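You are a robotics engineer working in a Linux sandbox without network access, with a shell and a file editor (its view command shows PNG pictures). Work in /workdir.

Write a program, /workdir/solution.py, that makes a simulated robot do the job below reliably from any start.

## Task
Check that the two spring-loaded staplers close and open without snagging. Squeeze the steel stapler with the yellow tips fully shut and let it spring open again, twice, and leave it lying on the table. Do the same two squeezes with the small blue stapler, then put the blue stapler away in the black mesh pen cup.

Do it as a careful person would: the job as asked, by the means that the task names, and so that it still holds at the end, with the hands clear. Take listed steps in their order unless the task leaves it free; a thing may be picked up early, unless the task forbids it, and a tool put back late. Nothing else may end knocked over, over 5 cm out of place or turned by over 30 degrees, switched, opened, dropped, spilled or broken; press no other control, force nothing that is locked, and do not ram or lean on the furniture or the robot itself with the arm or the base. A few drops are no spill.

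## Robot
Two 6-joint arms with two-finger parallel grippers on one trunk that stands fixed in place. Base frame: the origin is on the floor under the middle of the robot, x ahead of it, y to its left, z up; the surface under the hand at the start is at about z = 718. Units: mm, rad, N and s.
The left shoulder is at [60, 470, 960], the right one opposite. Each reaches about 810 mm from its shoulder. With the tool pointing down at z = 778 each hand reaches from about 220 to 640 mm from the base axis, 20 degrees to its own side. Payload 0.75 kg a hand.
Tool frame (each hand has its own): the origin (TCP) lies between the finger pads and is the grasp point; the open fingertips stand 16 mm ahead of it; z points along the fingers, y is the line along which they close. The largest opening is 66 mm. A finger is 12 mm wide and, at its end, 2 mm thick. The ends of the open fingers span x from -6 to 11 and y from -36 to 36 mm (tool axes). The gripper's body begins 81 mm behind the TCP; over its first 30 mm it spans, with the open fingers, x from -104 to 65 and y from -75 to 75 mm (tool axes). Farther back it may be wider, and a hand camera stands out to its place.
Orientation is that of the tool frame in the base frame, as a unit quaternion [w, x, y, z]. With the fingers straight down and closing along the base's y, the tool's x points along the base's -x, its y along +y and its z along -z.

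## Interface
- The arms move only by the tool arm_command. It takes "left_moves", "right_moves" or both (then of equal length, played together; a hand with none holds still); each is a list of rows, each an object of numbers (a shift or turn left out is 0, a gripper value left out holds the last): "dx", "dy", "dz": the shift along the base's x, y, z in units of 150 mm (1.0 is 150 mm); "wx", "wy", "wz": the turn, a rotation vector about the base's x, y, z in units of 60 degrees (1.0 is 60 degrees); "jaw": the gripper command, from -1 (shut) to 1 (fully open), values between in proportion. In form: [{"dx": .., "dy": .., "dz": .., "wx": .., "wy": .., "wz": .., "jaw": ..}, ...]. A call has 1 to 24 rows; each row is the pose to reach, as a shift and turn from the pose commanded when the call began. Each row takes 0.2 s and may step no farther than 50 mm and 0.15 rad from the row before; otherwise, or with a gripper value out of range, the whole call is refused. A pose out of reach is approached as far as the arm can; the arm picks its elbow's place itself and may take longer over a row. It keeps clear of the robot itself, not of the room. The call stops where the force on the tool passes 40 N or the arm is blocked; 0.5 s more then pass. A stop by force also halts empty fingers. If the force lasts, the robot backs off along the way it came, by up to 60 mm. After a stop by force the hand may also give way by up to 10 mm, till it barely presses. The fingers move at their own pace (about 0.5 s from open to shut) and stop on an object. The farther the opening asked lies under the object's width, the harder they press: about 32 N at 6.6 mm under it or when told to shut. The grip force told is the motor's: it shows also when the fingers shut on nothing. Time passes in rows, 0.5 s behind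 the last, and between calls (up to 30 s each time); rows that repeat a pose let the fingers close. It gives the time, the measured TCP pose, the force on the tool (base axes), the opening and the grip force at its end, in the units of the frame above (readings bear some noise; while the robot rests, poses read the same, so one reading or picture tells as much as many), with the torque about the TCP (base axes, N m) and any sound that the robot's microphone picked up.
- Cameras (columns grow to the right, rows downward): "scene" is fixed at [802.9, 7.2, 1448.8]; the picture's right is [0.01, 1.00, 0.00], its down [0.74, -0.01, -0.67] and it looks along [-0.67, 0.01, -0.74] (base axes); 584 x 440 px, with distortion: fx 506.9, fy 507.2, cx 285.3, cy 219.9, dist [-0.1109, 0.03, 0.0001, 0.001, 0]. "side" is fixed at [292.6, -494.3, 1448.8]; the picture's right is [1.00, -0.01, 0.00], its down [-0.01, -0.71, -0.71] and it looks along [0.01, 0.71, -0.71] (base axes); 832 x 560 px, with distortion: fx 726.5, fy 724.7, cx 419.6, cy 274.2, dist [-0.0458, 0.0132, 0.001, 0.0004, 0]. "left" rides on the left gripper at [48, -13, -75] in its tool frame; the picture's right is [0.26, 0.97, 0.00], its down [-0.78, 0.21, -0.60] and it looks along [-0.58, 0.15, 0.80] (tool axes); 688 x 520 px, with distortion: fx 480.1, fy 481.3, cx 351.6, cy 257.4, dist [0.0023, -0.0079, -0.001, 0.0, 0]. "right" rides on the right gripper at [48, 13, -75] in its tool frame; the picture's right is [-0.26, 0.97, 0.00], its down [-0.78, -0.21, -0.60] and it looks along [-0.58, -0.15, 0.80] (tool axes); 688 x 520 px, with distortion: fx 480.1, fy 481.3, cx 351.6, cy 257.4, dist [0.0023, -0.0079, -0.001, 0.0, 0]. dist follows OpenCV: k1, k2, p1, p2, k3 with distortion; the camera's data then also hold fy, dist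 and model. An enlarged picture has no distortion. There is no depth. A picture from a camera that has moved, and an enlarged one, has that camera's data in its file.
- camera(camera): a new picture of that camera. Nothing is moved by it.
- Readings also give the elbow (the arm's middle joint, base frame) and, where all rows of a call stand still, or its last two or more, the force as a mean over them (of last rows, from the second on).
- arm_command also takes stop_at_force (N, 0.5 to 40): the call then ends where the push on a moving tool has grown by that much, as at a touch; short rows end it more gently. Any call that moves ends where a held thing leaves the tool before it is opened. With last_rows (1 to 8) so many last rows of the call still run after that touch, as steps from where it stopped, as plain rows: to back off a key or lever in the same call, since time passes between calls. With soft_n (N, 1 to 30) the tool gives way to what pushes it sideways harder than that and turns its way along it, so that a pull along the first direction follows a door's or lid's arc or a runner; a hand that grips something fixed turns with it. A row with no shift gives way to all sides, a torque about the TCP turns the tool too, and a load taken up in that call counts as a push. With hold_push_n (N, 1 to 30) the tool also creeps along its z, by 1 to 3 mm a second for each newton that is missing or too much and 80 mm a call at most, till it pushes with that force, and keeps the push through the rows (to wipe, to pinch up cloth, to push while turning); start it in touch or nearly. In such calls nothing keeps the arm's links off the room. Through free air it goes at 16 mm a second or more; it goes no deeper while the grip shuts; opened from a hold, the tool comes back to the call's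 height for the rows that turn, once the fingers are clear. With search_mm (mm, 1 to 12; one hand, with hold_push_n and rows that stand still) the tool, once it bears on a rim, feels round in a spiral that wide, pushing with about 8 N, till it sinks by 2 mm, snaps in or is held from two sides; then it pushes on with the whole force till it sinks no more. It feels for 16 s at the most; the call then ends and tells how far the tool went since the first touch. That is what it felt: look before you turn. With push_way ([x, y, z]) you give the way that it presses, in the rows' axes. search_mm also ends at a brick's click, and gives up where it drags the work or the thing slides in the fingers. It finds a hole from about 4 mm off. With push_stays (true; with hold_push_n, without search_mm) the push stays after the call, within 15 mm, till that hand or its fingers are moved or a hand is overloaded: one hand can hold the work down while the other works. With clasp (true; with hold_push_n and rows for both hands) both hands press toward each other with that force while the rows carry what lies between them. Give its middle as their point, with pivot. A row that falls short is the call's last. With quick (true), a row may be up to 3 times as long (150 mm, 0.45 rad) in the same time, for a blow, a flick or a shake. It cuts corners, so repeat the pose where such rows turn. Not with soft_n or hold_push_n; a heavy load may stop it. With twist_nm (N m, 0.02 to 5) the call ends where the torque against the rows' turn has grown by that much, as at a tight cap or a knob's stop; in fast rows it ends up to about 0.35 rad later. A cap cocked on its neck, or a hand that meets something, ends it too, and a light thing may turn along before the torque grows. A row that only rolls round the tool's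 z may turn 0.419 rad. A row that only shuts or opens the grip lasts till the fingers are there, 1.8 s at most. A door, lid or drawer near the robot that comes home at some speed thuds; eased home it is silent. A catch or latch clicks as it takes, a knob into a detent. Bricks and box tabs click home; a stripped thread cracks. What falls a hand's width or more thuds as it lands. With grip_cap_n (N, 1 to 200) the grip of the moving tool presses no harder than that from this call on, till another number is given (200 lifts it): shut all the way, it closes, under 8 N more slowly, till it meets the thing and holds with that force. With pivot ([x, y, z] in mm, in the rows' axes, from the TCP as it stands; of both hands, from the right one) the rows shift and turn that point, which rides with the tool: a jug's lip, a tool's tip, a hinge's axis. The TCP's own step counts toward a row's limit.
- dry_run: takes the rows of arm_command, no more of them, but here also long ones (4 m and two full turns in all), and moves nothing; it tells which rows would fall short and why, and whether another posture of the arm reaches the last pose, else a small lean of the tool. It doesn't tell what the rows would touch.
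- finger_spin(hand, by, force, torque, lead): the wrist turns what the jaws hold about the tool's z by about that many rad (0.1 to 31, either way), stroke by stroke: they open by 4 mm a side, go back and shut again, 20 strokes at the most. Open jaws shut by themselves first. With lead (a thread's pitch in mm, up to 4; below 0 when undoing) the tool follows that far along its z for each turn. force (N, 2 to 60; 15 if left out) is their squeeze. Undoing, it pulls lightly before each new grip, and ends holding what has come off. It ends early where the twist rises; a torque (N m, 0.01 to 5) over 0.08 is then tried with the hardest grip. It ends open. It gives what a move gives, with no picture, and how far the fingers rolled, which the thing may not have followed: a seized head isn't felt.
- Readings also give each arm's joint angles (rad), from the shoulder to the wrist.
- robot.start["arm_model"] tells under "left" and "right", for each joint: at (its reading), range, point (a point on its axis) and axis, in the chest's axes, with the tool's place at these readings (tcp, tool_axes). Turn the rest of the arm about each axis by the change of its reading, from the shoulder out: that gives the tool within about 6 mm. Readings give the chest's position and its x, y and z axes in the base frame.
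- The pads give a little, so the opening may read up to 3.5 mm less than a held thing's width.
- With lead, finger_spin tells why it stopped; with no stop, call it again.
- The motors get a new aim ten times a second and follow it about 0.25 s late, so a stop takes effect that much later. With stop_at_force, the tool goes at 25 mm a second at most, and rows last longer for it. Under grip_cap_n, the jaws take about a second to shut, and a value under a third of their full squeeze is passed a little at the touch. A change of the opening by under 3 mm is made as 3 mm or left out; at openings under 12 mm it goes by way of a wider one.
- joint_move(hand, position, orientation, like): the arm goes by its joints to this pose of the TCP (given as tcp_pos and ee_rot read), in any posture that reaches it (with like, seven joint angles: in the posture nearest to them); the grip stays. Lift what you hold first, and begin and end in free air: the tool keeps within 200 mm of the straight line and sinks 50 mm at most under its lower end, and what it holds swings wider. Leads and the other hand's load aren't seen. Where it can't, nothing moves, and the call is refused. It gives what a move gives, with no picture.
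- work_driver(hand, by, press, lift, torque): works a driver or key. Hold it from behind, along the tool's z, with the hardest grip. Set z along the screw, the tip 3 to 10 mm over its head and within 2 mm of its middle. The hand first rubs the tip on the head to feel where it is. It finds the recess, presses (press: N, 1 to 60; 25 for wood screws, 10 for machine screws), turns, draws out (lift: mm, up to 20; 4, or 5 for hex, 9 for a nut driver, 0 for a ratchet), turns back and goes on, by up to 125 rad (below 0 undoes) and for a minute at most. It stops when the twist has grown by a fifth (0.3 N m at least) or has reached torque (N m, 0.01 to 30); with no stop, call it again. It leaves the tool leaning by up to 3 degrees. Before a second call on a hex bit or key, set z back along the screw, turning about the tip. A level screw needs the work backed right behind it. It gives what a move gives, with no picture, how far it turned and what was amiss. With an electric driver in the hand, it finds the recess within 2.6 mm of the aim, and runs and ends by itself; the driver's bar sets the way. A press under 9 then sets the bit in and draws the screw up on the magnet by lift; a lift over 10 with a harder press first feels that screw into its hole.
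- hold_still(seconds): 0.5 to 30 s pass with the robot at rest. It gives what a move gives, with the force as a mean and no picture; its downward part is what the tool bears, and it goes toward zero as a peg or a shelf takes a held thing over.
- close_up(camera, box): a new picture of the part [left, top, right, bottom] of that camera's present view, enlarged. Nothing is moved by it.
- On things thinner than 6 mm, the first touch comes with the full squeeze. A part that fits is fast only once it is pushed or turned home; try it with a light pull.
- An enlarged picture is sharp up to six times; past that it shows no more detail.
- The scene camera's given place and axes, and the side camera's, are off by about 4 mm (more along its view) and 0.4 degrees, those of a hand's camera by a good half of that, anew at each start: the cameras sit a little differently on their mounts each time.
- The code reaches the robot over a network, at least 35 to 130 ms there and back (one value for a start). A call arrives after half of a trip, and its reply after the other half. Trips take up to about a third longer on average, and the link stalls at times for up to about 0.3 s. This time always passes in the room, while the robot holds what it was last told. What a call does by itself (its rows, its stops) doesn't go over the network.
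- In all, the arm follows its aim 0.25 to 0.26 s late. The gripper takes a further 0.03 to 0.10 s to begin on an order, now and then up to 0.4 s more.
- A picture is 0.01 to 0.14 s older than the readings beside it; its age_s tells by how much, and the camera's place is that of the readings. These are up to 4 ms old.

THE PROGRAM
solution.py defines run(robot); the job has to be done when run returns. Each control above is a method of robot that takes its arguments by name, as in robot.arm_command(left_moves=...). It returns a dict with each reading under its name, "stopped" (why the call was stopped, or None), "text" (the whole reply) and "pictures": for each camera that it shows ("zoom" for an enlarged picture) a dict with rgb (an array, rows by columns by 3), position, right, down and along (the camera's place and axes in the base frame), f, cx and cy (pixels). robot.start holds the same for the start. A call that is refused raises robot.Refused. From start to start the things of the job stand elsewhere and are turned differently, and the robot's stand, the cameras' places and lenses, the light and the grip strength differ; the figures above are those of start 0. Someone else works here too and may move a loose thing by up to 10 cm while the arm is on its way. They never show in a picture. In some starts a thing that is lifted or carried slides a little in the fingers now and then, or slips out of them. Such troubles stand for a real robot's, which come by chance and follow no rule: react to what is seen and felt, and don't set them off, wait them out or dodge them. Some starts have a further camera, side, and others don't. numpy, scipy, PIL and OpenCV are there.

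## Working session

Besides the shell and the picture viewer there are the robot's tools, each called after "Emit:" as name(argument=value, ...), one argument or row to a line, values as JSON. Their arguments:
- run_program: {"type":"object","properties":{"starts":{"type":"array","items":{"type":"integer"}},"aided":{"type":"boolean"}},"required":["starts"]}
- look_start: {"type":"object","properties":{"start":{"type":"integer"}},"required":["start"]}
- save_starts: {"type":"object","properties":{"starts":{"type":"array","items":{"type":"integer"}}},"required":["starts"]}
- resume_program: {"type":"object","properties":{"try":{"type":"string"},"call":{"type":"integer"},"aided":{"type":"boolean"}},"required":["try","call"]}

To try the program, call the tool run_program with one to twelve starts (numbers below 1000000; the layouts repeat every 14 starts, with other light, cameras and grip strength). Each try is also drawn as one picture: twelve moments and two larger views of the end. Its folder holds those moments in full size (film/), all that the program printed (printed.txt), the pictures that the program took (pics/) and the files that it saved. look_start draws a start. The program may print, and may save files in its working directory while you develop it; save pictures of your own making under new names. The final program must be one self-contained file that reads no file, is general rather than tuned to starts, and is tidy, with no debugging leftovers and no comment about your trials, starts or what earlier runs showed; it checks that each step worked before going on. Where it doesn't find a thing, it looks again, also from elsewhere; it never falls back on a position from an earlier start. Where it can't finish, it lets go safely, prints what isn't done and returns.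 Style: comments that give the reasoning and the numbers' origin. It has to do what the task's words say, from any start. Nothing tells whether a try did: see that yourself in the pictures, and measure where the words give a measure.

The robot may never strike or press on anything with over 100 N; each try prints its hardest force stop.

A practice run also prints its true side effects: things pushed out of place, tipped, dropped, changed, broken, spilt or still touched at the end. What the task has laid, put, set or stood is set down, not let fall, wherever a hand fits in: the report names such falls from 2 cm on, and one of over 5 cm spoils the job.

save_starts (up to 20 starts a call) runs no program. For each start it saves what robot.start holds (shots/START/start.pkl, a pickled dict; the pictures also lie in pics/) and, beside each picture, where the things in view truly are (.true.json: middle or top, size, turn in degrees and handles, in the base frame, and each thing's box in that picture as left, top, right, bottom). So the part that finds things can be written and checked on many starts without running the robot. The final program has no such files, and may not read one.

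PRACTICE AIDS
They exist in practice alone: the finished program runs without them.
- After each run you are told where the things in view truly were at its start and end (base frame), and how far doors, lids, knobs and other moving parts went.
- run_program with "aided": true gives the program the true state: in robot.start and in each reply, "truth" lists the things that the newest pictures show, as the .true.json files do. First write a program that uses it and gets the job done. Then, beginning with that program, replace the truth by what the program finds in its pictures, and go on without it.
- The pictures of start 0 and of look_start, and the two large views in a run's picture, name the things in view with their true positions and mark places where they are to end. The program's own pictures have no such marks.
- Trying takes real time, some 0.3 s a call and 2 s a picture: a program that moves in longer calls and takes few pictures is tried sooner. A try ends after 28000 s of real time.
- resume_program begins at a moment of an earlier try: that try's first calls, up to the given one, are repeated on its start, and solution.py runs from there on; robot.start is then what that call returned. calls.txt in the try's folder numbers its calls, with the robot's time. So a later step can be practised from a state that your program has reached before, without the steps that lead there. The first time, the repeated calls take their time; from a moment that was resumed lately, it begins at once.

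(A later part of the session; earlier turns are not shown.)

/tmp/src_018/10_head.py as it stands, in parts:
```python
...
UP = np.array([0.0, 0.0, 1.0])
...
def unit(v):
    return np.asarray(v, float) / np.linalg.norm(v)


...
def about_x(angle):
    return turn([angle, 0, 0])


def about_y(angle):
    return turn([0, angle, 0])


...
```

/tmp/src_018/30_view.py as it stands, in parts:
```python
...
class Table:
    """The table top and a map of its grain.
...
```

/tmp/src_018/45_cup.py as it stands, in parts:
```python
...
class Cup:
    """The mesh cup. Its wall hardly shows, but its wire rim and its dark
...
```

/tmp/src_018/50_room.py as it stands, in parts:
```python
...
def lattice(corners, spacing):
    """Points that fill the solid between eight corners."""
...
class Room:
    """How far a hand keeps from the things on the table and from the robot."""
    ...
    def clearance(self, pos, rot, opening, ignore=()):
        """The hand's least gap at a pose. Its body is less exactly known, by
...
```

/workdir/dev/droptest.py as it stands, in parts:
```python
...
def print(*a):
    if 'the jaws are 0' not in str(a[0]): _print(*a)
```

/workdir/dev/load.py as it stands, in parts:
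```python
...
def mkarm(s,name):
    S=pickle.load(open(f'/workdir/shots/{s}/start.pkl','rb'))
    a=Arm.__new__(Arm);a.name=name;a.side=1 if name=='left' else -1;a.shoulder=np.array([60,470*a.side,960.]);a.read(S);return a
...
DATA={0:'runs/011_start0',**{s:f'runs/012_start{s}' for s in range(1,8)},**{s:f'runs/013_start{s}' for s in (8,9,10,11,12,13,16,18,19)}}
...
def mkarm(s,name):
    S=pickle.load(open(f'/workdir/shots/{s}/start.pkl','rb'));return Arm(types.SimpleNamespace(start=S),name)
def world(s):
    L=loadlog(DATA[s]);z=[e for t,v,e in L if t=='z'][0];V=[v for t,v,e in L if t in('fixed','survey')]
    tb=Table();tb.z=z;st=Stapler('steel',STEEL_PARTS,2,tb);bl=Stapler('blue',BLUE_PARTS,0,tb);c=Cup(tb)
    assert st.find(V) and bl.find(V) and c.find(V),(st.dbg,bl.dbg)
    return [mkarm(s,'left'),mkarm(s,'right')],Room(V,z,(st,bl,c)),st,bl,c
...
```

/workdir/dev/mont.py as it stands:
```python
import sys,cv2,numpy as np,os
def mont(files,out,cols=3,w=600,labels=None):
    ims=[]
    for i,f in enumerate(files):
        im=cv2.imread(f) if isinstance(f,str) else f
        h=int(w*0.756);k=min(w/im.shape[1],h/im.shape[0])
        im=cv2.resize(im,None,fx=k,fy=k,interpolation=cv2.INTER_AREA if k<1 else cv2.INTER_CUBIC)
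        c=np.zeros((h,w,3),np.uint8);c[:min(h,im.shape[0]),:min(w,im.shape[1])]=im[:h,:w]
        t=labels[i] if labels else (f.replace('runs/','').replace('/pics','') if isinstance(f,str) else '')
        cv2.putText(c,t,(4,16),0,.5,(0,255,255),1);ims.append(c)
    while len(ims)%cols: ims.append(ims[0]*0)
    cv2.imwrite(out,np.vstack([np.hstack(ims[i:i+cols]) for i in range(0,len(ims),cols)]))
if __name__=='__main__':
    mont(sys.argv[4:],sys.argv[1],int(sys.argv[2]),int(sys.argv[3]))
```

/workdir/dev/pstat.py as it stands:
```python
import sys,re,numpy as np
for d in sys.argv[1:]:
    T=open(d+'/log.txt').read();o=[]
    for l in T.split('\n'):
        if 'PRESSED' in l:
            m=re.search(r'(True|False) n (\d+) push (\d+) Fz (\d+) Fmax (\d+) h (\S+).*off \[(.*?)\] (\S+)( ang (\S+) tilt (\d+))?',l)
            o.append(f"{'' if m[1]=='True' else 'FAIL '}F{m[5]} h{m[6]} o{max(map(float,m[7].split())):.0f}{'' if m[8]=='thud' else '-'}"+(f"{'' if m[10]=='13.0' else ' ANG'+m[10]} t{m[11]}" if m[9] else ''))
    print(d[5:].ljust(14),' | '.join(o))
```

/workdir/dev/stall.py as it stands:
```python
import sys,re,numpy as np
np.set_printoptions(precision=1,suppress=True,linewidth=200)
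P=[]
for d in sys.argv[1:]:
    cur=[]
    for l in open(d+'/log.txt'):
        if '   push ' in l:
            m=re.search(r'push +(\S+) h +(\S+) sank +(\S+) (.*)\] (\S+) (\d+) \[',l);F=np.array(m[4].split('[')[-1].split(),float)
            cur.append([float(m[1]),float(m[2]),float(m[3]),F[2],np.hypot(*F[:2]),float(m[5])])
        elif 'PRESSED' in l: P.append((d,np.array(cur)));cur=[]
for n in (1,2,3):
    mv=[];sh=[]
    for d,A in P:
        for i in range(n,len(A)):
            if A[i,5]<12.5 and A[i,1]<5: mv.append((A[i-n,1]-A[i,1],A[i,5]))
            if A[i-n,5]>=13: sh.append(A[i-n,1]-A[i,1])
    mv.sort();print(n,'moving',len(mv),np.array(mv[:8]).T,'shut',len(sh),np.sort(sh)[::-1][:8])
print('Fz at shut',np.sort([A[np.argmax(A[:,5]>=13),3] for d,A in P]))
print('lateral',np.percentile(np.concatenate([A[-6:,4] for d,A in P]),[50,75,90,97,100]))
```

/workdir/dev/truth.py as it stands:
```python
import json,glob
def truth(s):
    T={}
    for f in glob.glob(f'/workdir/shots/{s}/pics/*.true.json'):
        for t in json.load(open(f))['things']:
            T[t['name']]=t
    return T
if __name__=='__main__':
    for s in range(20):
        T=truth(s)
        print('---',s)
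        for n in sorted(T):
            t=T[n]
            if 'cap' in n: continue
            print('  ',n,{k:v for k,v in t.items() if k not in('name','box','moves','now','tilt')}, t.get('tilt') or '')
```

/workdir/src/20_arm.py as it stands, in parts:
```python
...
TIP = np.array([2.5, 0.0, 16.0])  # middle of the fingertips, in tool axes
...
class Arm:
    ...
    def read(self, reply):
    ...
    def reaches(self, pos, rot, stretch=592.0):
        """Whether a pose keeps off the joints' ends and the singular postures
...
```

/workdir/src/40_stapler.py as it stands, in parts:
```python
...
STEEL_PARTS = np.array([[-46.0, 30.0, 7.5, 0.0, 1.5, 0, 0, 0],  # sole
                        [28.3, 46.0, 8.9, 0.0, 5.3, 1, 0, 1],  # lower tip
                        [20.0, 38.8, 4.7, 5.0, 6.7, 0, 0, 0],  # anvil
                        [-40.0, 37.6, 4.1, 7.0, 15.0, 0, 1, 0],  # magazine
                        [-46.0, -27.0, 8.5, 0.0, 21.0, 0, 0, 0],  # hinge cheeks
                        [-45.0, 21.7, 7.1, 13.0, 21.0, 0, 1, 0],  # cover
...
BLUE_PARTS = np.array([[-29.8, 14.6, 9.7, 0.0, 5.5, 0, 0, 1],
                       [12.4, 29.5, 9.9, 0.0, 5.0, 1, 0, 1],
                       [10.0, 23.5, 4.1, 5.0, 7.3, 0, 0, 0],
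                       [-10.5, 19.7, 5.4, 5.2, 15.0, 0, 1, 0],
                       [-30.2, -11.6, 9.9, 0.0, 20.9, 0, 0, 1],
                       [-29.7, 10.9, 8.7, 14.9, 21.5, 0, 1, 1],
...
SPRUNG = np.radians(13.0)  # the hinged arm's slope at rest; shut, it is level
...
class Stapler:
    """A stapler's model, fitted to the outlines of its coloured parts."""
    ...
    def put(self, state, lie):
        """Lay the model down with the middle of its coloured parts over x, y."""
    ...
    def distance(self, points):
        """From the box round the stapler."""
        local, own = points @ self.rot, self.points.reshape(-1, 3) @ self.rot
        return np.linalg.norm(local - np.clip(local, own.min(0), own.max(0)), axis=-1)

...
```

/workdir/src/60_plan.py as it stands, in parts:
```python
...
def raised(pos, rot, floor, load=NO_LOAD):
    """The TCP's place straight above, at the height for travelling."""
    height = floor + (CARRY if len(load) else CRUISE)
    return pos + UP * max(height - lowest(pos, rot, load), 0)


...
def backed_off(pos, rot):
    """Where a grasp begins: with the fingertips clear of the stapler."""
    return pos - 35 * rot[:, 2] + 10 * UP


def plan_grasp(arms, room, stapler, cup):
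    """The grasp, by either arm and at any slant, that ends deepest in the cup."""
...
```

```bash
cd /workdir && python3 dev/pstat.py runs/026*; python3 dev/stall.py runs/026*; grep -h lifted runs/026*/log.txt | awk '{printf "%s/%s/%s  ", $3,$4,$5}'; echo; awk '/PLAN grasp/{p=1} p' runs/026_start1/log.txt | cut -c1-200
```

```text
026_start0     F30 h1.1 o2 t0 | F31 h1.0 o2 t0 | F36 h-0.8 o3 t2 | F31 h-0.8 o2 t1
026_start1     F29 h0.6 o2 t0 | F31 h0.4 o2 t0 | F24 h-1.7 o3 t1 | F32 h-1.9 o3 t1
026_start2     F35 h-1.3 o4 t4 | F33 h-1.2 o3 t0 | F31 h-0.1 o2 t0 | F33 h0.0 o2 t0
026_start3     F30 h-0.2 o2 t0 | F28 h-0.3 o3 t0 | F31 h1.5 o3 t0 | F33 h1.2 o4 t1
026_start5     F31 h-1.5 o2 t0 | F29 h-1.5 o2 t0 | F32 h0.3 o2- t0 | F32 h-0.0 o2 t0
026_start7     F33 h0.2 o2 t0 | F29 h0.3 o2 t0 | F30 h0.3 o1 t0 | F32 h-0.2 o2- t1
1 moving 96 [[ 0.2  0.2  0.2  0.3  0.3  0.3  0.4  0.4]
 [ 9.6 11.5  9.7  9.5  9.9  9.9 10.6 11. ]] shut 34 [0.3 0.3 0.2 0.2 0.2 0.2 0.2 0.2]
2 moving 96 [[ 0.4  0.5  0.5  0.7  0.9  0.9  0.9  1. ]
 [ 9.7  9.6  9.9 10.6 11.3 11.5  7.4 11.9]] shut 12 [0.3 0.3 0.3 0.3 0.2 0.2 0.1 0.1]
3 moving 96 [[ 0.7  0.7  1.2  1.4  1.6  1.7  1.8  1.8]
 [ 9.7  9.9 11.3 11.9 12.3 10.6  8.5  9.9]] shut 0 []
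Fz at shut [23.8 24.7 24.7 25.1 25.4 25.6 25.8 25.8 25.8 26.1 26.1 26.1 26.6 26.6 27.  27.  27.1 27.3 27.6 27.9 28.3 28.4 30.2 33.2]
lateral [ 5.5  9.2 14.  17.6 18.7]
12.0/11.8/0.9  14.9/13.9/1.8  8.8/10.1/1.8  10.2/9.8/3.3  13.5/12.8/1.2  14.7/12.7/0.2  8.6/8.3/2.8  11.1/8.3/3.2  16.0/15.1/0.2  15.5/13.5/2.6  8.0/9.0/1.0  9.5/7.8/1.5  12.3/12.6/0.6  12.9/10.6/1.0  11.1/11.0/0.6  12.1/11.4/2.9  13.7/14.0/1.5  15.4/14.1/2.1  9.6/9.9/2.2  10.0/7.7/0.1  14.6/14.3/2.2  16.3/12.1/1.6  8.7/8.1/1.8  9.6/8.0/0.3  
 194 PLAN grasp right cost 78 tilt 20 D 494 gap 68 [-0.   0.5  0.1]
 198    follow r 13 486 [4.9 4.4 8.2] +-+--- [  1 -45   1  -1  -2  -6]
 198 recheck 0.94 [-0.   0.2 -0.2] [-0.1 12.2] (203, 177, 0.23) [ 0.  0. -0.]
 200    follow r 2 493 [-2.5 -2.6 -2.1] ++---- [  2  -8 -10  -1 -12  -5]
 202    follow r 7 483 [1.4 2.3 1.5] .++--+ [  0  -9   7   2 -10  -1]
 203    follow r 1 483 [-0.6  0.6 -1.2] -.+++- [ -3 -10   3   2   4  -2]
 204    follow r 1 483 [-0.7 -0.5 -0.1] ..-.++ [ -3 -10  -6   0  -6   2]
 204 recheck 0.92 [-0.2  0.1 -0.1] [-0.  11.9]  [0. 0. 0.]
 207    follow r 6 491 [-1.  -0.4 -0.3] .+---+ [ -3  -9  -9   3 -12  -3]
 209    follow r 3 494 [0.1 0.1 0.4] .+-.-- [ -2  -8  -7  -1 -13   0]
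 209 at grasp [14.4 -0.  24.9] [-0.2 -0.   0.4]
 209 held [-32.1  -2.5  41.5] [-2.3 -2.1 11.5] -0.0 42.0 [ 508.3 -124.9  738.2] cup [629.0, -66.0] 0
 210 held [-31.9  -1.8  41.6] [-2.2 -1.3 11.5] -0.0 18.5 [ 508.9 -124.5  738.2] cup [629.0, -66.0] 0
 213    !! right ['stopped in row 6 (right hand): the held thing left the tool; the commanded pose is now the measured one'] [-0.8  0.2 -0.7] 494 [ 508.3 -124.9  759.5] 0.0
 213 TROUBLE stopped in row 6 (right hand): the held thing left the tool; the commanded pose is now the measured one
 215    follow r 4 505 [-0.  -0.6 -2.8] .--++- [ -3 -50  -7   4  -5  -3]
 219    follow r 13 353 [1.2 0.3 8. ] --+++- [ -2 -26   4   4   2  -2]
 222    follow l 11 518 [ 0.2 -1.7 -0.7] -+-++- [ -5 -23   3   2 -11  -5]
 226    follow l 12 537 [-2.4  0.4  1. ] ++-+-+ [ 11 -13 -12 -14  -3  10]
 232    follow l 22 566 [ 2.  -3.5 -0.4] -+--+- [-10 -17  -6  16   1 -19]
 237    follow l 17 513 [  0.4  -0.7 -11.3] +-++-+ [  7 -58  14  -5 -16   4]
 241    follow l 11 350 [0.7 5.9 2.4] +-+--- [  1 -40   6  -4 -10 -15]
 245    follow r 12 523 [-1.8 -0.3 -0.6] ++--++ [  4  -6 -12  -7   2   2]
 249    follow r 12 540 [ 2.9  1.1 -0.7] -+---- [ -4  -9 -11   0  -1  -2]
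 255    follow r 22 570 [-0.4  0.8  0.8] ++-+++ [ 3 -9 -9  2  0  8]
 260    follow r 17 517 [-1.   0.4 -8.5] --+--- [ -4 -38  -6  -3   6 -10]
 264    follow r 11 354 [ 0.8 -0.6  5.9] --++-+ [ -3 -27   2   5  -1   5]
 264 steel stapler True [431.5 135.  712.8] [273.5  12.1] 0.979 0 (7, [(0.76, 274, 0), (0.76, 270, 0), (0.76, 274, 0), (0.76, 275, 0)])
 264 blue stapler True [ 497.2 -122.1  722.9] [217.5  12.3] 0.963 1 (7, [(0.87, 218, 1), (0.8, 206, 2), (0.8, 205, 2), (0.56, 18, 0), (0.53, 200, 3), (0.53, 200, 0), (0.87, 217, 1)])
 264 cup 0.68 [625.  -67.  803.6] 0.9500000000000001
 264 in cup? [-121.   -37.   -75.7] 10
 264 PLAN grasp right cost 97 tilt 10 D 542 gap 34 [0.  0.9 0.1]
 273    follow r 15 539 [-0.6  0.1 -0.2] ++--++ [  2  -7 -12  -2   2   6]
 273 recheck 0.87 [0.5 0.2 0. ] [ 0.1 12.8] (186, 160, 0.24) [ 0.2 -0.2  0.3]
 275    follow r 2 547 [ 0.  -1.7 -0.7] -+---- [ -1  -8 -13   0  -5  -3]
 277    follow r 8 536 [ 1.2 -1.2  0.8] .++.-+ [  1  -9   8   3 -12   6]
 279    follow r 1 536 [-1.4 -1.2 -3.8] +.++-. [  2 -10  -3   4  -1   2]
 280    follow r 1 536 [-1.2  0.6 -0.4] ..-.+- [  1 -10 -12   2  -1  -5]
 280 recheck 0.83 [ 0.5  0.6 -0. ] [ 0.1 13.5]  [0. 0. 0.]
 282    follow r 6 540 [-2.   1.1  0.6] .+-.-. [ -1 -10  -6   3 -14  -8]
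 284    follow r 1 540 [2.2 2.8 1. ] -.+.-- [ -1 -12   3  -2  -5   1]
 285    follow r 1 540 [-0.6  0.1 -2.3] ..+-++ [ -1 -13  -2  -3   7   3]
 286    follow r 2 542 [-1.6 -0.7 -1. ] .+---- [ -1 -10 -10  -6  -7  -1]
 286 at grasp [-17.1  -0.   10.6] [ 1.7 -1.   0.4]
 286 held [-7.4  0.7 17.6] [30.2 18.3 11.2] -0.0 42.0 [ 503.4 -103.6  721.9] cup [629.0, -66.0] 0
 288 held [-5.7  0.5 17.6] [33.4 14.4 10.6] 2.8 21.8 [ 505.7 -103.4  722.2] cup [629.0, -66.0] 0
 290    follow r 4 542 [ -4.7  -4.8 -15.5] .-..+- [ -1 -53 -12  -2   6  -4]
 290 held [-6.1  1.3 16.9] [33.6 14.5 10. ] 2.9 21.7 [ 500.9 -108.2  731.6] cup [629.0, -66.0] 0
 292    !! right ['stopped in row 6 (right hand): the held thing left the tool; the commanded pose is now the measured one'] [-1.8 -0.7  0. ] 550 [ 500.5 -110.6  847.3] 0.0
 292 TROUBLE stopped in row 6 (right hand): the held thing left the tool; the commanded pose is now the measured one
 294    follow r 1 552 [-1.  -1.9  2.1] .--.+. [ -2 -44 -18   0   3  -1]
 298    follow r 15 353 [0.6 0.8 6.3] --++-- [ -6 -27   1   9  -3 -10]
 302    follow l 12 519 [-2.4 -2.3 -2.4] -+-++- [ -5 -37  15   2 -22 -14]
 306    follow l 12 537 [-3.6  1.8 -1.3] ++-+-+ [ 14 -17 -17 -26   5  12]
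 312    follow l 22 567 [ 4.6 -8.9  0.5] -+--+- [ -9 -35  14  25 -10 -25]
 317    follow l 17 514 [-2.2  0.4 -9.9] +-++-+ [ 11 -66  12 -15 -13   2]
 321    follow l 11 350 [2.9 7.3 1.4] +-+--- [  2 -61  14  -3 -15 -17]
 324    follow r 12 523 [1.4 0.5 3.3] ++--++ [  2  -8 -10   0   1  -2]
 328    follow r 12 540 [-1.4 -0.5 -0.2] -+-+-- [ -3  -2 -20   1   1  -1]
 335    follow r 22 570 [ 1.   1.1 -0.7] ++-+++ [  2  -6 -14   0   3   5]
 340    follow r 17 517 [-0.3 -0.  -6.7] --+--- [ -4 -44   3   1  -5  -5]
 343    follow r 11 353 [-0.5 -1.3  5.4] --++-+ [ -5 -24   3   6  -5  -6]
 343 steel stapler True [431.7 135.  712.8] [273.2  11.9] 0.978 0 (7, [(0.76, 273, 0), (0.75, 274, 0), (0.75, 274, 0), (0.75, 269, 0)])
 343 blue stapler True [ 588.9 -121.2  722.9] [173.3  11.7] 0.962 1 (7, [(0.83, 173, 1), (0.83, 173, 1), (0.79, 162, 2), (0.79, 162, 2), (0.57, 335, 0), (0.57, 163, 0), (0.84, 173, 1)])
 343 cup 0.61 [625.  -66.  803.6] 0.9500000000000001
 343 in cup? [-21.  -46.  -75.7] 8
 343 TROUBLE no arm has the reach and the room to take the blue stapler to the cup
 352    follow l 11 519 [-6.4 -1.8 -2. ] -+-++- [ -4 -36  11   2 -19 -11]
 356    follow l 12 537 [-0.6  1.4  0.3] ++-+-+ [ 15 -19 -13 -31   4   8]
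 362    follow l 22 567 [ 3.9 -6.5  0.5] -+--+- [-10 -29   5  25  -4 -29]
 367    follow l 17 514 [-3.7  1.2 -2. ] +-++-+ [ 10 -68  19 -14 -19  -1]
 371    follow l 11 350 [2.5 8.5 0.7] +-+--- [  5 -56  12 -11 -12 -14]
 374    follow r 12 523 [-0.3  0.3  1.4] ++--++ [ 1 -7 -8  0 -3 -2]
 378    follow r 12 540 [-0.6 -1.1 -1.5] -+---- [ -5  -5 -16   2  -2  -3]
 385    follow r 22 570 [ 0.7  2.6 -0.4] ++-+++ [  0  -7 -14   1   5   5]
 390    follow r 17 516 [-0.3  0.3 -8. ] --+--- [ -4 -41   0  -2  -1  -4]
 394    follow r 11 353 [-0.4 -1.6  5. ] --++-+ [  1 -25   2   1  -6   8]
 394 steel stapler True [432.9 135.1 712.8] [271.1  11.9] 0.978 0 (7, [(0.75, 271, 0), (0.75, 274, 0), (0.75, 274, 0), (0.75, 275, 0)])
 394 blue stapler True [ 588.8 -121.2  722.9] [173.4  11.7] 0.958 1 (7, [(0.81, 173, 1), (0.8, 174, 1), (0.77, 162, 2), (0.77, 162, 2), (0.56, 161, 0), (0.56, 335, 0), (0.82, 173, 1)])
 394 cup 0.61 [625.  -66.  803.6] 0.9500000000000001
 394 in cup? [-21.  -46.  -75.7] 8
 394 TROUBLE no arm has the reach and the room to take the blue stapler to the cup
 402    follow l 11 519 [-4.3 -1.5 -0.7] -+-++- [ -9 -37  14   4 -21 -18]
 406    follow l 12 537 [-0.4  4.1 -0.9] ++-+-+ [ 13 -19 -15 -28   6   6]
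 412    follow l 22 567 [ 2.2 -9.2  1. ] -+--+- [-13 -27   2  25  -2 -23]
 418    follow l 17 514 [-3.2 -0.  -3.9] +-++-+ [ 12 -74  26 -18 -25   0]
 421    follow l 11 350 [ 0.9  9.  -0.1] +-+--- [  2 -57  14  -4 -19 -15]
 425    follow r 12 522 [ 0.  -0.3  2.1] ++--++ [  1  -2 -14  -2   5   4]
 429    follow r 12 540 [ 0.   1.1 -1.8] -+---- [ -2  -7 -12   0  -6  -4]
 435    follow r 22 570 [-0.4 -0.3  0.2] ++-+++ [-1 -8 -9  5  0  3]
 440    follow r 17 516 [ 0.7  1.3 -7.8] --+--- [ -3 -42   2  -3  -3  -6]
 444    follow r 11 353 [-1.2 -0.6  5.2] --++-+ [ -1 -25   3   4  -8   8]
 444 steel stapler True [431.5 135.2 712.8] [273.6  12. ] 0.98 0 (7, [(0.76, 274, 0), (0.76, 273, 0), (0.76, 275, 0), (0.76, 274, 0)])
 444 blue stapler True [ 588.9 -121.2  722.9] [173.5  11.8] 0.962 1 (7, [(0.83, 174, 1), (0.83, 173, 1), (0.79, 162, 2), (0.79, 162, 2), (0.57, 163, 0), (0.57, 334, 0), (0.85, 173, 1)])
 444 cup 0.61 [625.  -66.  803.6] 0.9500000000000001
 444 in cup? [-21.  -46.  -75.7] 8
 444 TROUBLE no arm has the reach and the room to take the blue stapler to the cup
```

View /workdir/runs/026_start1/film.png

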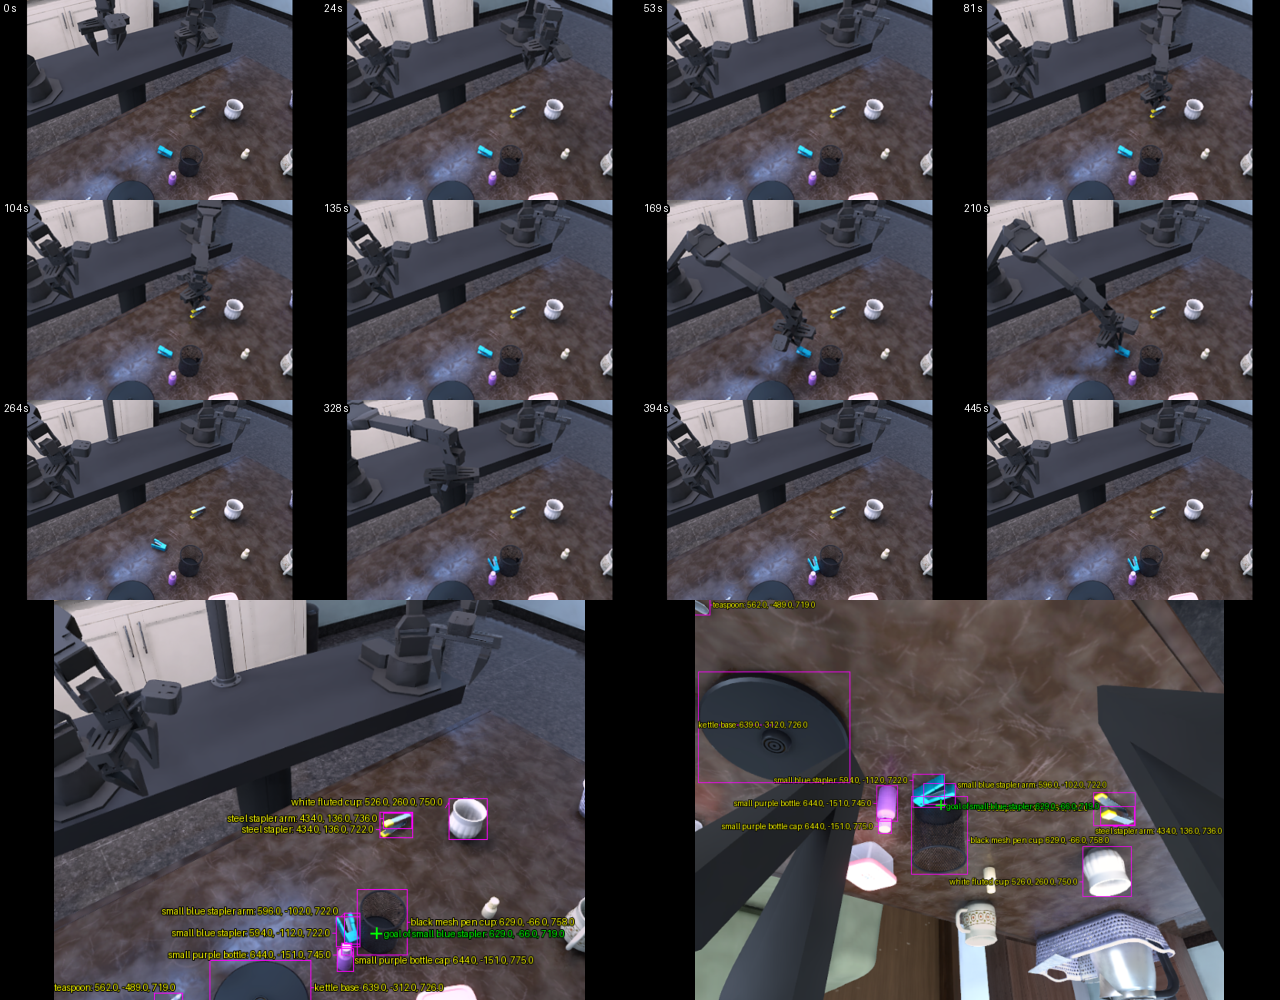

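```bash
cd /workdir && cat > dev/slide.py <<'E'
import sys,re,glob,numpy as np
np.set_printoptions(precision=1,suppress=True,linewidth=200)
for f in sorted(sum([glob.glob(a+'/log.txt') for a in sys.argv[1:]],[])):
    H=None
    def fl(end):
        if H and len(H)>1:
            A=np.array(H[1:]);print(f[5:-8].ljust(14),g,'n',len(A),'w',A[0,7],'moved',np.abs(A[:,:6]-A[0,:6]).max(0),end)
    for l in open(f):
        if 'at grasp' in l: H=[];g=re.search(r'\[.*?\]',l)[0]
        elif ' held [' in l and H is not None:
            H.append([float(x) for x in re.findall(r'-?\d+\.\d*',l)[:8]])
        elif 'at release' in l or 'left the tool' in l:
            if H is not None: fl('SLIP' if 'left the' in l else '');H=None
E
python3 dev/slide.py 'runs/01*' 'runs/02[0-3]*' 'runs/026*'
```

```text
017_start0     [-18.5  -0.   11. ] n 3 w 19.5 moved [4.2 1.7 0.2 3.5 1.3 0.5] 
018_start1     [-17.8   0.   10.6] n 2 w 18.5 moved [0.2 0.5 0.8 0.2 0.9 0.5] SLIP
018_start10    [-19.   -0.   11.3] n 3 w 20.0 moved [1.9 1.3 0.4 2.1 1.8 0.3] 
018_start11    [-20.6  -0.   12.2] n 3 w 21.6 moved [2.3 2.6 0.4 2.8 2.5 0.5] 
018_start13    [-18.7  -0.   11.1] n 3 w 19.6 moved [2.4 4.8 0.8 2.4 5.7 2.8] 
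018_start2     [16.1 -0.  27.7] n 3 w 20.8 moved [2.1 2.  1.2 1.9 0.9 0.9] 
018_start4     [-18.6  -0.   11. ] n 3 w 19.6 moved [1.3 0.1 0.8 1.  0.1 0.6] 
018_start6     [-17.8  -0.   10.6] n 3 w 18.9 moved [1.2 0.6 0.6 1.5 0.6 0.5] 
018_start9     [-17.5  -0.   10.4] n 3 w 18.5 moved [0.7 1.1 0.3 0.7 0.7 0.5] 
022_start1     [14.7 -0.  25.2] n 3 w 18.7 moved [6.5 1.7 2.2 6.7 1.3 2.5] 
022_start11    [-20.5   0.   12.2] n 3 w 21.3 moved [1.1 0.3 0.2 2.2 0.8 6.5] 
022_start12    [-17.4   0.   10.4] n 3 w 18.4 moved [6.9 8.9 0.6 7.3 8.5 0.9] 
022_start13    [-18.7   0.   11.1] n 3 w 19.6 moved [2.  5.3 0.8 1.7 5.1 1.4] 
022_start2     [-19.2  -0.   11.4] n 3 w 21.0 moved [7.8 8.3 1.4 7.9 8.6 0.3] 
022_start3     [15.4  0.  26.4] n 3 w 19.8 moved [1.  3.1 1.2 1.5 2.  2.6] 
022_start5     [-19.6  -0.   11.6] n 3 w 20.6 moved [0.3 4.9 1.8 0.6 3.4 2.5] 
022_start7     [-19.5   0.   11.6] n 3 w 20.7 moved [1.2 0.4 0.4 0.9 1.1 0.5] 
022_start8     [15.2 -0.  26. ] n 3 w 19.5 moved [3.5 4.7 1.8 2.  4.4 0.1] 
023_start14    [-18.3  -0.   10.9] n 3 w 19.6 moved [2.8 1.3 0.4 2.6 0.7 2.1] 
026_start0     [-17.7  -0.   10.9] n 3 w 19.5 moved [3.7 1.1 1.1 3.6 1.  1.1] 
026_start1     [14.4 -0.  24.9] n 1 w 18.5 moved [0. 0. 0. 0. 0. 0.] SLIP
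026_start1     [-17.1  -0.   10.6] n 2 w 21.8 moved [0.4 0.8 0.7 0.2 0.1 0.6] SLIP
026_start2     [-18.6  -0.   11.5] n 3 w 20.8 moved [3.6 8.3 0.2 3.8 7.9 0.2] 
026_start3     [-17.8   0.   11. ] n 3 w 19.6 moved [1.5 5.5 0.7 2.  4.8 0.4] 
026_start5     [-18.8   0.   11.6] n 3 w 20.6 moved [0.8 1.2 1.9 1.2 0.9 1.2] 
026_start7     [15.8 -0.  27.3] n 3 w 20.7 moved [0.2 1.6 0.4 0.5 1.3 0.7] 
```

```bash
cd /workdir && cat dev/load.py dev/ed.py; ls shots | head -100 | tr '\n' ' '; ls shots/1 shots/1/pics; python3 -c "
import json;d=json.load(open('shots/1/pics/000_scene.true.json'));print(type(d));
for t in (d if isinstance(d,list) else d['things']): print({k:v for k,v in t.items() if k in('name','centre','size','turn','top')})"
```

```text
import sys,glob,pickle,time,types
sys.path.insert(0,'/workdir/dev')
for f in sorted(glob.glob('/workdir/src/*.py')): exec(compile(open(f).read(),f,'exec'))
from mont import mont
from truth import truth
np.set_printoptions(precision=1,suppress=True,linewidth=170)
def fake(pos,rot,width,name='right'): return types.SimpleNamespace(pos=pos,rot=rot,width=width,name=name)
def startviews(s):
    S=pickle.load(open(f'/workdir/shots/{s}/start.pkl','rb'));V=[]
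    for c in ['scene','side','left','right']:
        a=None
        if c in('left','right'):
            w,x,y,z=S[c+'_ee_rot'];a=fake(np.array(S[c+'_tcp_pos']),Rotation.from_quat([x,y,z,w]).as_matrix(),66,c)
        if c in S['pictures']: V.append(View(S['pictures'][c],a))
    return V
def mkarm(s,name):
    S=pickle.load(open(f'/workdir/shots/{s}/start.pkl','rb'))
    a=Arm.__new__(Arm);a.name=name;a.side=1 if name=='left' else -1;a.shoulder=np.array([60,470*a.side,960.]);a.read(S);return a
def loadlog(run):
    out=[]
    for tag,d,extra in pickle.load(open(run+'/log.pkl','rb')):
        if d is None: out.append((tag,None,extra));continue
        v=View.__new__(View);v.__dict__.update(d);v.rgb=cv2.imdecode(d['rgb'],1);v.clear=np.float32(cv2.imdecode(d['clear'],0))
        v.shade=np.log(v.rgb.mean(2,dtype=np.float32)+5);out.append((tag,v,extra))
    return out
DATA={0:'runs/011_start0',**{s:f'runs/012_start{s}' for s in range(1,8)},**{s:f'runs/013_start{s}' for s in (8,9,10,11,12,13,16,18,19)}}
def crop(v,p,mm=70,size=400,im=None):
    c=v.project(np.array(p,float));r=mm*v.pixels_per_mm(np.array(p,float));k=size/(2*r)
    M=np.array([[k,0,size/2-k*c[0]],[0,k,size*.378-k*c[1]]])
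    return cv2.warpAffine((v.rgb if im is None else im)[...,::-1],M,(size,int(size*.756)),flags=cv2.INTER_CUBIC),M
def mkarm(s,name):
    S=pickle.load(open(f'/workdir/shots/{s}/start.pkl','rb'));return Arm(types.SimpleNamespace(start=S),name)
def world(s):
    L=loadlog(DATA[s]);z=[e for t,v,e in L if t=='z'][0];V=[v for t,v,e in L if t in('fixed','survey')]
    tb=Table();tb.z=z;st=Stapler('steel',STEEL_PARTS,2,tb);bl=Stapler('blue',BLUE_PARTS,0,tb);c=Cup(tb)
    assert st.find(V) and bl.find(V) and c.find(V),(st.dbg,bl.dbg)
    return [mkarm(s,'left'),mkarm(s,'right')],Room(V,z,(st,bl,c)),st,bl,c
def tilt(r): return round(np.degrees(np.arccos(np.clip(-r[2,2],-1,1))))
def overlay(st,P):
    out=[]
    for v,zoom,shift,shown,told in P:
        im=cv2.warpAffine(v.rgb[...,::-1],3*np.c_[zoom*np.eye(2),shift],(288,288),flags=cv2.INTER_CUBIC)
        d=st.draw(v,zoom,shift);o=np.uint8(255*np.dstack([0.5*~told,shown,d]))
        out.append(np.hstack([im,cv2.resize(o,(288,288))]))
    return out
def sheet(ims,cols,f='/tmp/m.png'):
    ims=list(ims)
    while len(ims)%cols: ims.append(ims[0]*0)
    cv2.imwrite(f,np.vstack([np.hstack(ims[i:i+cols]) for i in range(0,len(ims),cols)]))
def sub(f,a,b):
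    s=open('/workdir/'+f).read();assert s.count(a)==1,(f,a,s.count(a));open('/workdir/'+f,'w').write(s.replace(a,b))
def between(f,a,z,b):
    s=open('/workdir/'+f).read();assert s.count(a)==1,(f,a,s.count(a));i=s.index(a);j=s.index(z,i) if z else len(s);open('/workdir/'+f,'w').write(s[:i]+b+s[j:])
0 1 10 1000 1001 1002 1003 1004 1005 1006 1007 1008 1009 1010 1011 1012 1013 1014 1015 1016 1017 1018 1019 1020 1021 1022 1023 1024 1025 1026 1027 1028 1029 1030 1031 1032 1033 1034 1035 1036 1037 1038 1039 1040 1041 1042 1043 1044 1045 1046 1047 1048 1049 1050 1051 1052 1053 1054 1055 1056 1057 1058 1059 11 12 13 14 15 16 17 18 19 2 3 4 5 6 7 8 9 shots/1:
pics
start.pkl

shots/1/pics:
000_left.json
000_left.png
000_left.true.json
000_right.json
000_right.png
000_right.true.json
000_scene.json
000_scene.png
000_scene.true.json
000_side.json
000_side.png
000_side.true.json
<class 'dict'>
{'name': 'steel stapler arm', 'centre': [431.0, 138.0, 736.0]}
{'name': 'small blue stapler arm', 'centre': [533.0, -109.0, 732.0]}
{'name': 'small blue stapler', 'centre': [533.0, -109.0, 722.0], 'size': [58.0, 20.0, 20.0]}
{'name': 'black mesh pen cup', 'centre': [629.0, -66.0, 758.0], 'size': [77.0, 77.0, 92.0]}
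{'name': 'steel stapler', 'centre': [431.0, 138.0, 722.0], 'size': [88.0, 16.0, 20.0]}
{'name': 'white fluted cup', 'centre': [526.0, 260.0, 750.0], 'size': [73.0, 71.0, 75.0]}
{'name': 'tiny off-white bottle cap', 'centre': [710.0, 145.0, 754.0], 'size': [16.0, 16.0, 13.0]}
```

```bash
cd /workdir && cat > dev/mc.py <<'E'
exec(open('/workdir/dev/load.py').read())
import os
def worlds():
    f='/tmp/worlds.pkl'
    if not os.path.exists(f):
        W={}
        for s in DATA:
            arms,room,st,bl,c=world(s);W[s]=(room.floor,np.float32(room.field),st.state,bl.state,c.rim,c.scale)
        pickle.dump(W,open(f,'wb'))
    out={}
    for s,(z,field,a,b,rim,sc) in pickle.load(open(f,'rb')).items():
        tb=Table();tb.z=z;st=Stapler('steel',STEEL_PARTS,2,tb);bl=Stapler('blue',BLUE_PARTS,0,tb);c=Cup(tb)
        st.put(a,0);bl.put(b,0);c.rim,c.scale=rim,sc;room=Room.__new__(Room);room.floor,room.field,room.things=z,field,[st,bl,c]
        out[s]=([mkarm(s,'left'),mkarm(s,'right')],room,st,bl,c,b.copy())
    return out
def dropcase(W,seed):
    r=np.random.default_rng(seed);s=list(W)[seed%len(W)];arms,room,st,bl,c,b0=W[s]
    while 1:
        lie=r.choice(6,p=[.22,.3,.3,.12,.04,.02]);state=b0.copy();state[2]=r.uniform(0,2*np.pi)
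        p0=b0[:2]+(c.rim[:2]-b0[:2])*max(0,r.uniform(-1,1));d=r.normal(0,55,2);last=None
        for t in np.linspace(0,1,60):
            state[:2]=p0+t*d;bl.put(state,lie)
            P=np.concatenate([lattice(b[::3],8) for b in bl.points])
            if room.distance(P,[bl]).min()<=0: break
            last=state.copy()
        if last is not None: bl.put(last,lie);return s,W[s]
if __name__=='__main__':
    W=worlds();a,b=map(int,sys.argv[1:3]);bad=0;C=[]
    for seed in range(a,b):
        s,(arms,room,st,bl,c,_)=dropcase(W,seed)
        try: p=plan_grasp(arms,room,bl,c);C.append(p.cost)
        except Trouble:
            P=bl.points.reshape(-1,3);bad+=1
            print(seed,'s',s,'lie',bl.lie,bl.middle[:2],round(np.degrees(bl.yaw)),'cup',round(c.distance(P).min()),'other',round(room.distance(P,[bl,c]).min()),flush=True)
    print('bad',bad,'of',b-a,np.percentile(C,[50,75,90,97]))
E
time python3 dev/mc.py 0 2; export OMP_NUM_THREADS=1 OPENBLAS_NUM_THREADS=1; (timeout 500 python3 dev/mc.py 0 100 > /tmp/a.txt & timeout 500 python3 dev/mc.py 100 200 > /tmp/b.txt; wait); cat /tmp/a.txt /tmp/b.txt
```

```text
bad 0 of 2 [61.8 63.4 64.4 64.8]
9 s 9 lie 3 [348.2  82.3] 103 cup 161 other 0
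26 s 9 lie 1 [362.8 155.5] 84 cup 213 other 3
44 s 10 lie 0 [604.  -84.6] 93 cup 25 other 36
51 s 0 lie 4 [403.1 -43. ] 111 cup 0 other 105
57 s 6 lie 2 [558.5   1.9] 169 cup 0 other 123
58 s 7 lie 1 [ 200.8 -208.5] 317 cup 348 other 1
64 s 13 lie 4 [521.2 112.5] 188 cup 140 other 90
74 s 6 lie 3 [498.7 -92.4] 187 cup 106 other 89
81 s 13 lie 1 [472.8  75.1] 168 cup 133 other 39
96 s 11 lie 2 [ 189.8 -114.6] 264 cup 216 other 0
98 s 13 lie 4 [524.3  61.9] 306 cup 104 other 100
99 s 16 lie 1 [ 367.8 -228.8] 203 cup 97 other 4
bad 12 of 100 [ 70.5  99.6 134.7 181.1]
112 s 10 lie 1 [523.6 -10.3] 298 cup 2 other 125
115 s 13 lie 2 [550.8  31.2] 217 cup 63 other 94
125 s 6 lie 3 [ 437.9 -141.5] 178 cup 184 other 144
132 s 13 lie 0 [552.7  57. ] 290 cup 64 other 88
138 s 2 lie 2 [ 336.8 -238.2] 283 cup 141 other 4
149 s 13 lie 0 [541.9  12.4] 94 cup 50 other 116
180 s 10 lie 2 [ 575.5 -138.9] 241 cup 74 other 4
183 s 13 lie 4 [599.1  -9.6] 325 cup 1 other 122
186 s 19 lie 4 [184.5 -93.9] 92 cup 277 other 2
198 s 11 lie 2 [200.9 -98.8] 296 cup 195 other 1
bad 10 of 100 [ 69.3  86.7 124.9 158.7]
real	1m13.299s
user	1m33.647s
sys	0m2.626s
```

```bash
cd /workdir && cat > dev/mc2.py <<'E'
__name__='x'
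exec(open('/workdir/dev/mc.py').read())
W=worlds()
def allgrips(st):
    along,across,upright=st.rot.T
    G=[('cheekA',st.point([-18,0,11]),across,21),('capA',st.point([16.5,0,17],SPRUNG),across,21),('noseA',st.point([23,0,17],SPRUNG),across,21),('rearA',st.point([-24,0,11]),across,21),('midA',st.point([0,0,17],SPRUNG),across,21),('baseA',st.point([20,0,3]),across,21)]
    if along[2]<.4: G+=[('cheekU',st.point([-18,0,11]),upright,23),('rearU',st.point([-24,0,11]),upright,22),('midU',st.point([0,0,13.5]),upright,28),('noseU',st.point([20,0,16.5]),upright,35)]
    return [g for g in G if abs(g[2][2])<.72 and g[1][2]>st.points[...,2].min()+6]
for seed in map(int,sys.argv[1:]):
    s,(arms,room,st,bl,c,_)=dropcase(W,seed);print('== seed',seed,'s',s,'lie',bl.lie,bl.middle[:2])
    for n,point,line,w in allgrips(bl):
        res=[]
        for arm,slant,flip,roll in itertools.product(arms,np.radians(np.arange(-50,51,10)),(1,-1),(0,-.15,.15,-.3,.3,-.45,.45)):
            level=unit(np.cross(UP,flip*line));square=np.transpose([level,flip*line,np.cross(level,flip*line)])
            rot=square@about_x(roll)@about_y(slant);pos=point-rot@TIP;start=backed_off(pos,rot)
            held=(bl.points.reshape(-1,3)-pos)@rot
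            if all(arm.reaches(p,rot) for p in (pos,start,raised(pos,rot,room.floor,held))):
                res.append([min(room.clearance(p,rot,o,[bl]) for p in (pos,start)) for o in (w+21,w+10)]+[np.degrees(slant),roll,arm.side])
        if res:
            R=np.array(res);old=R[(abs(R[:,2])<41)&(abs(R[:,3])<.31)]
            print('  ',n.ljust(7),'old %5.0f small %5.0f'%(old[:,0].max(initial=-99),old[:,1].max(initial=-99)),'wide',R[R[:,1].argmax()])
E
export OMP_NUM_THREADS=1 OPENBLAS_NUM_THREADS=1; python3 dev/mc2.py 9 26 44 51 57 58 64 74 81 96 98 99 112 115 125 132 138 149 180 183 186 198
```

```text
== seed 9 s 9 lie 3 [348.2  82.3]
   cheekA  old     0 small     0 wide [  0.   0. -40.   0.   1.]
   rearA   old     0 small     0 wide [  0.   0. -40.   0.   1.]
   baseA   old     1 small     5 wide [  2.4   7.4 -50.   -0.3   1. ]
== seed 26 s 9 lie 1 [362.8 155.5]
   cheekU  old     0 small     0 wide [  0.   0. -40.   0.   1.]
   rearU   old     0 small     0 wide [  0.   0. -40.   0.   1.]
   midU    old     5 small     5 wide [  4.7   4.7 -40.   -0.1   1. ]
   noseU   old    23 small    23 wide [22.8 22.8 30.   0.3  1. ]
== seed 44 s 10 lie 0 [604.  -84.6]
   cheekA  old    -5 small    -5 wide [15.  12.  10.  -0.5 -1. ]
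   capA    old    -1 small    -1 wide [ 20.5  20.5 -10.    0.5  -1. ]
   noseA   old     3 small     3 wide [11.5 11.5 20.  -0.5 -1. ]
   rearA   old     7 small     7 wide [11.7 11.7  0.  -0.5 -1. ]
   midA    old    12 small    12 wide [15.8 15.8 20.  -0.5 -1. ]
== seed 51 s 0 lie 4 [403.1 -43. ]
   cheekA  old     0 small     0 wide [  0.    0.4 -30.   -0.5   1. ]
   capA    old     0 small     0 wide [  0.    0.  -50.    0.1   1. ]
   noseA   old     0 small     0 wide [  0.    0.  -50.    0.1   1. ]
   rearA   old     0 small     0 wide [  0.    0.4 -30.   -0.5   1. ]
   midA    old     0 small     0 wide [  0.   0. -50.   0.   1.]
   baseA   old     0 small     3 wide [  0.7   4.6 -30.   -0.5   1. ]
== seed 57 s 6 lie 2 [558.5   1.9]
   cheekU  old     0 small     0 wide [  0.    0.  -40.    0.3   1. ]
   rearU   old     0 small     0 wide [  0.    0.  -40.    0.3   1. ]
   midU    old     0 small     3 wide [  2.7   6.4 -30.   -0.5  -1. ]
   noseU   old    17 small    19 wide [ 17.6  20.4 -30.   -0.5  -1. ]
== seed 58 s 7 lie 1 [ 200.8 -208.5]
   cheekU  old     0 small     2 wide [  0.    2.4 -30.   -0.5  -1. ]
   rearU   old     0 small     0 wide [  0.    0.  -40.   -0.3  -1. ]
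   midU    old     9 small    12 wide [  9.5  12.8 -30.   -0.5  -1. ]
   noseU   old    19 small    22 wide [ 20.4  23.8 -30.   -0.5  -1. ]
== seed 64 s 13 lie 4 [521.2 112.5]
   cheekA  old    52 small    52 wide [51.9 51.9 10.   0.1  1. ]
   capA    old    71 small    71 wide [ 70.6  70.6 -20.   -0.1   1. ]
   noseA   old    77 small    77 wide [ 77.   77.  -20.   -0.1   1. ]
   rearA   old    43 small    43 wide [ 43.5  43.5 -10.    0.    1. ]
   midA    old    55 small    55 wide [ 54.7  54.7 -20.   -0.1   1. ]
   baseA   old    83 small    83 wide [83.2 83.2 10.   0.1  1. ]
== seed 74 s 6 lie 3 [498.7 -92.4]
   cheekA  old    90 small    91 wide [ 90.2  90.7 -30.   -0.1  -1. ]
   capA    old   105 small   105 wide [104.9 104.9 -30.    0.   -1. ]
   noseA   old   111 small   111 wide [110.7 110.7  20.    0.1  -1. ]
   rearA   old    85 small    86 wide [ 84.9  85.7 -30.   -0.1  -1. ]
   midA    old   100 small   100 wide [ 99.8  99.8 -30.    0.   -1. ]
   baseA   old   124 small   124 wide [124.4 124.4 -40.    0.   -1. ]
== seed 81 s 13 lie 1 [472.8  75.1]
   cheekU  old    63 small    63 wide [62.6 62.6  0.  -0.1  1. ]
   rearU   old    63 small    63 wide [62.6 62.6  0.  -0.1  1. ]
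   midU    old    53 small    53 wide [ 53.2  53.2 -10.   -0.3   1. ]
   noseU   old    42 small    41 wide [42.3 41.2 10.   0.1  1. ]
== seed 96 s 11 lie 2 [ 189.8 -114.6]
   cheekU  old    -5 small    -5 wide [ -5.  -5. -40.   0.   1.]
   rearU   old    -5 small    -5 wide [ -5.  -5. -40.   0.   1.]
   midU    old    -5 small    -5 wide [ -5.  -5. -40.   0.   1.]
   noseU   old    -5 small    -5 wide [-4.7 -4.7  0.   0.5 -1. ]
== seed 98 s 13 lie 4 [524.3  61.9]
   cheekA  old    55 small    55 wide [ 55.   55.  -20.    0.1   1. ]
   capA    old    76 small    76 wide [ 74.8  76.1 -10.   -0.1   1. ]
   noseA   old    82 small    82 wide [ 82.2  82.2 -10.    0.    1. ]
   rearA   old    52 small    52 wide [ 51.9  51.9 -20.    0.1   1. ]
   midA    old    63 small    63 wide [ 63.1  63.1 -10.   -0.1   1. ]
   baseA   old    77 small    77 wide [ 77.5  77.5 -20.    0.    1. ]
== seed 99 s 16 lie 1 [ 367.8 -228.8]
   cheekU  old     0 small     0 wide [  0.    4.  -30.    0.5  -1. ]
   rearU   old     0 small     0 wide [  0.    0.  -40.    0.1  -1. ]
   midU    old    12 small    16 wide [ 12.   16.  -40.    0.1  -1. ]
   noseU   old    32 small    36 wide [ 32.2  36.  -20.    0.3  -1. ]
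== seed 112 s 10 lie 1 [523.6 -10.3]
   cheekU  old     0 small     0 wide [  0.    0.7 -30.   -0.5   1. ]
   rearU   old     0 small     3 wide [  0.    3.9 -30.   -0.5   1. ]
   midU    old     0 small     0 wide [  0.    0.  -30.   -0.3   1. ]
   noseU   old     0 small     0 wide [  0.    0.  -30.   -0.5   1. ]
== seed 115 s 13 lie 2 [550.8  31.2]
   cheekU  old   -99 small   -99 wide [ 50.5  50.5 -10.    0.5   1. ]
   rearU   old   -99 small   -99 wide [49.7 49.7  0.  -0.5  1. ]
   midU    old   -99 small   -99 wide [47.7 47.7  0.  -0.5  1. ]
   noseU   old    40 small    40 wide [44.2 44.2  0.   0.5  1. ]
== seed 125 s 6 lie 3 [ 437.9 -141.5]
   cheekA  old   133 small   133 wide [132.5 132.5 -30.    0.   -1. ]
   capA    old   136 small   136 wide [136.1 136.1 -20.    0.1  -1. ]
   noseA   old   130 small   130 wide [130.  130.  -20.    0.1  -1. ]
   rearA   old   127 small   127 wide [127.3 127.3 -30.    0.   -1. ]
   midA    old   126 small   126 wide [126. 126. -20.   0.  -1.]
   baseA   old   142 small   142 wide [142.1 142.1 -20.    0.1  -1. ]
== seed 132 s 13 lie 0 [552.7  57. ]
   cheekA  old    44 small    44 wide [ 43.5  43.5 -20.   -0.1   1. ]
   capA    old    63 small    63 wide [ 63.   63.  -20.   -0.3   1. ]
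   noseA   old    63 small    64 wide [ 62.6  63.6 -20.   -0.3   1. ]
   rearA   old    45 small    45 wide [ 44.6  44.6 -10.   -0.1   1. ]
   midA    old    60 small    60 wide [ 59.9  59.9 -20.   -0.1   1. ]
== seed 138 s 2 lie 2 [ 336.8 -238.2]
   cheekU  old     4 small     0 wide [  0.   0. -40.   0.  -1.]
   rearU   old     4 small     0 wide [  4.   0. -40.   0.  -1.]
   midU    old     4 small     4 wide [  4.   4. -40.   0.  -1.]
   noseU   old    18 small    22 wide [ 23.3  21.5 -30.    0.5  -1. ]
== seed 149 s 13 lie 0 [541.9  12.4]
   cheekA  old    43 small    44 wide [ 44.2  47.4 -20.   -0.5   1. ]
   capA    old    55 small    56 wide [54.7 55.8 20.   0.1  1. ]
   noseA   old    60 small    61 wide [ 60.1  61.1 -20.   -0.1   1. ]
   rearA   old    39 small    39 wide [41.1 44.3 20.   0.5  1. ]
   midA    old    50 small    53 wide [51.5 54.6 10.   0.5  1. ]
== seed 180 s 10 lie 2 [ 575.5 -138.9]
   cheekU  old     0 small     6 wide [  4.    5.7 -20.    0.5  -1. ]
   rearU   old     0 small     6 wide [  5.7   6.9 -20.    0.5  -1. ]
   midU    old     0 small     0 wide [  0.   0. -40.   0.  -1.]
   noseU   old     0 small     0 wide [  0.   0. -40.   0.  -1.]
== seed 183 s 13 lie 4 [599.1  -9.6]
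   capA    old    23 small    23 wide [ 24.2  23.5 -50.   -0.3   1. ]
   noseA   old    25 small    24 wide [ 25.7  24.9 -50.   -0.3   1. ]
   midA    old   -99 small   -99 wide [ 20.5  19.7 -50.   -0.1   1. ]
== seed 186 s 19 lie 4 [184.5 -93.9]
   cheekA  old    -2 small    -2 wide [  0.    0.  -10.    0.5   1. ]
   capA    old     0 small     0 wide [  0.    0.  -30.    0.5   1. ]
   noseA   old     0 small     0 wide [  0.    0.  -30.    0.5   1. ]
   rearA   old    -5 small    -5 wide [-0.5 -0.5  0.  -0.5 -1. ]
   midA    old     0 small     0 wide [  0.    0.  -20.    0.5   1. ]
   baseA   old     0 small     0 wide [  0.    0.  -30.    0.5   1. ]
== seed 198 s 11 lie 2 [200.9 -98.8]
   cheekU  old    -5 small    -5 wide [-1.6 -1.6 30.   0.5 -1. ]
   rearU   old    -5 small    -5 wide [-4.5 -4.5 30.   0.5 -1. ]
   midU    old    -2 small    -2 wide [  6.8   7.7 -30.   -0.5  -1. ]
   noseU   old    10 small    10 wide [ 16.6  20.  -30.   -0.5  -1. ]
```

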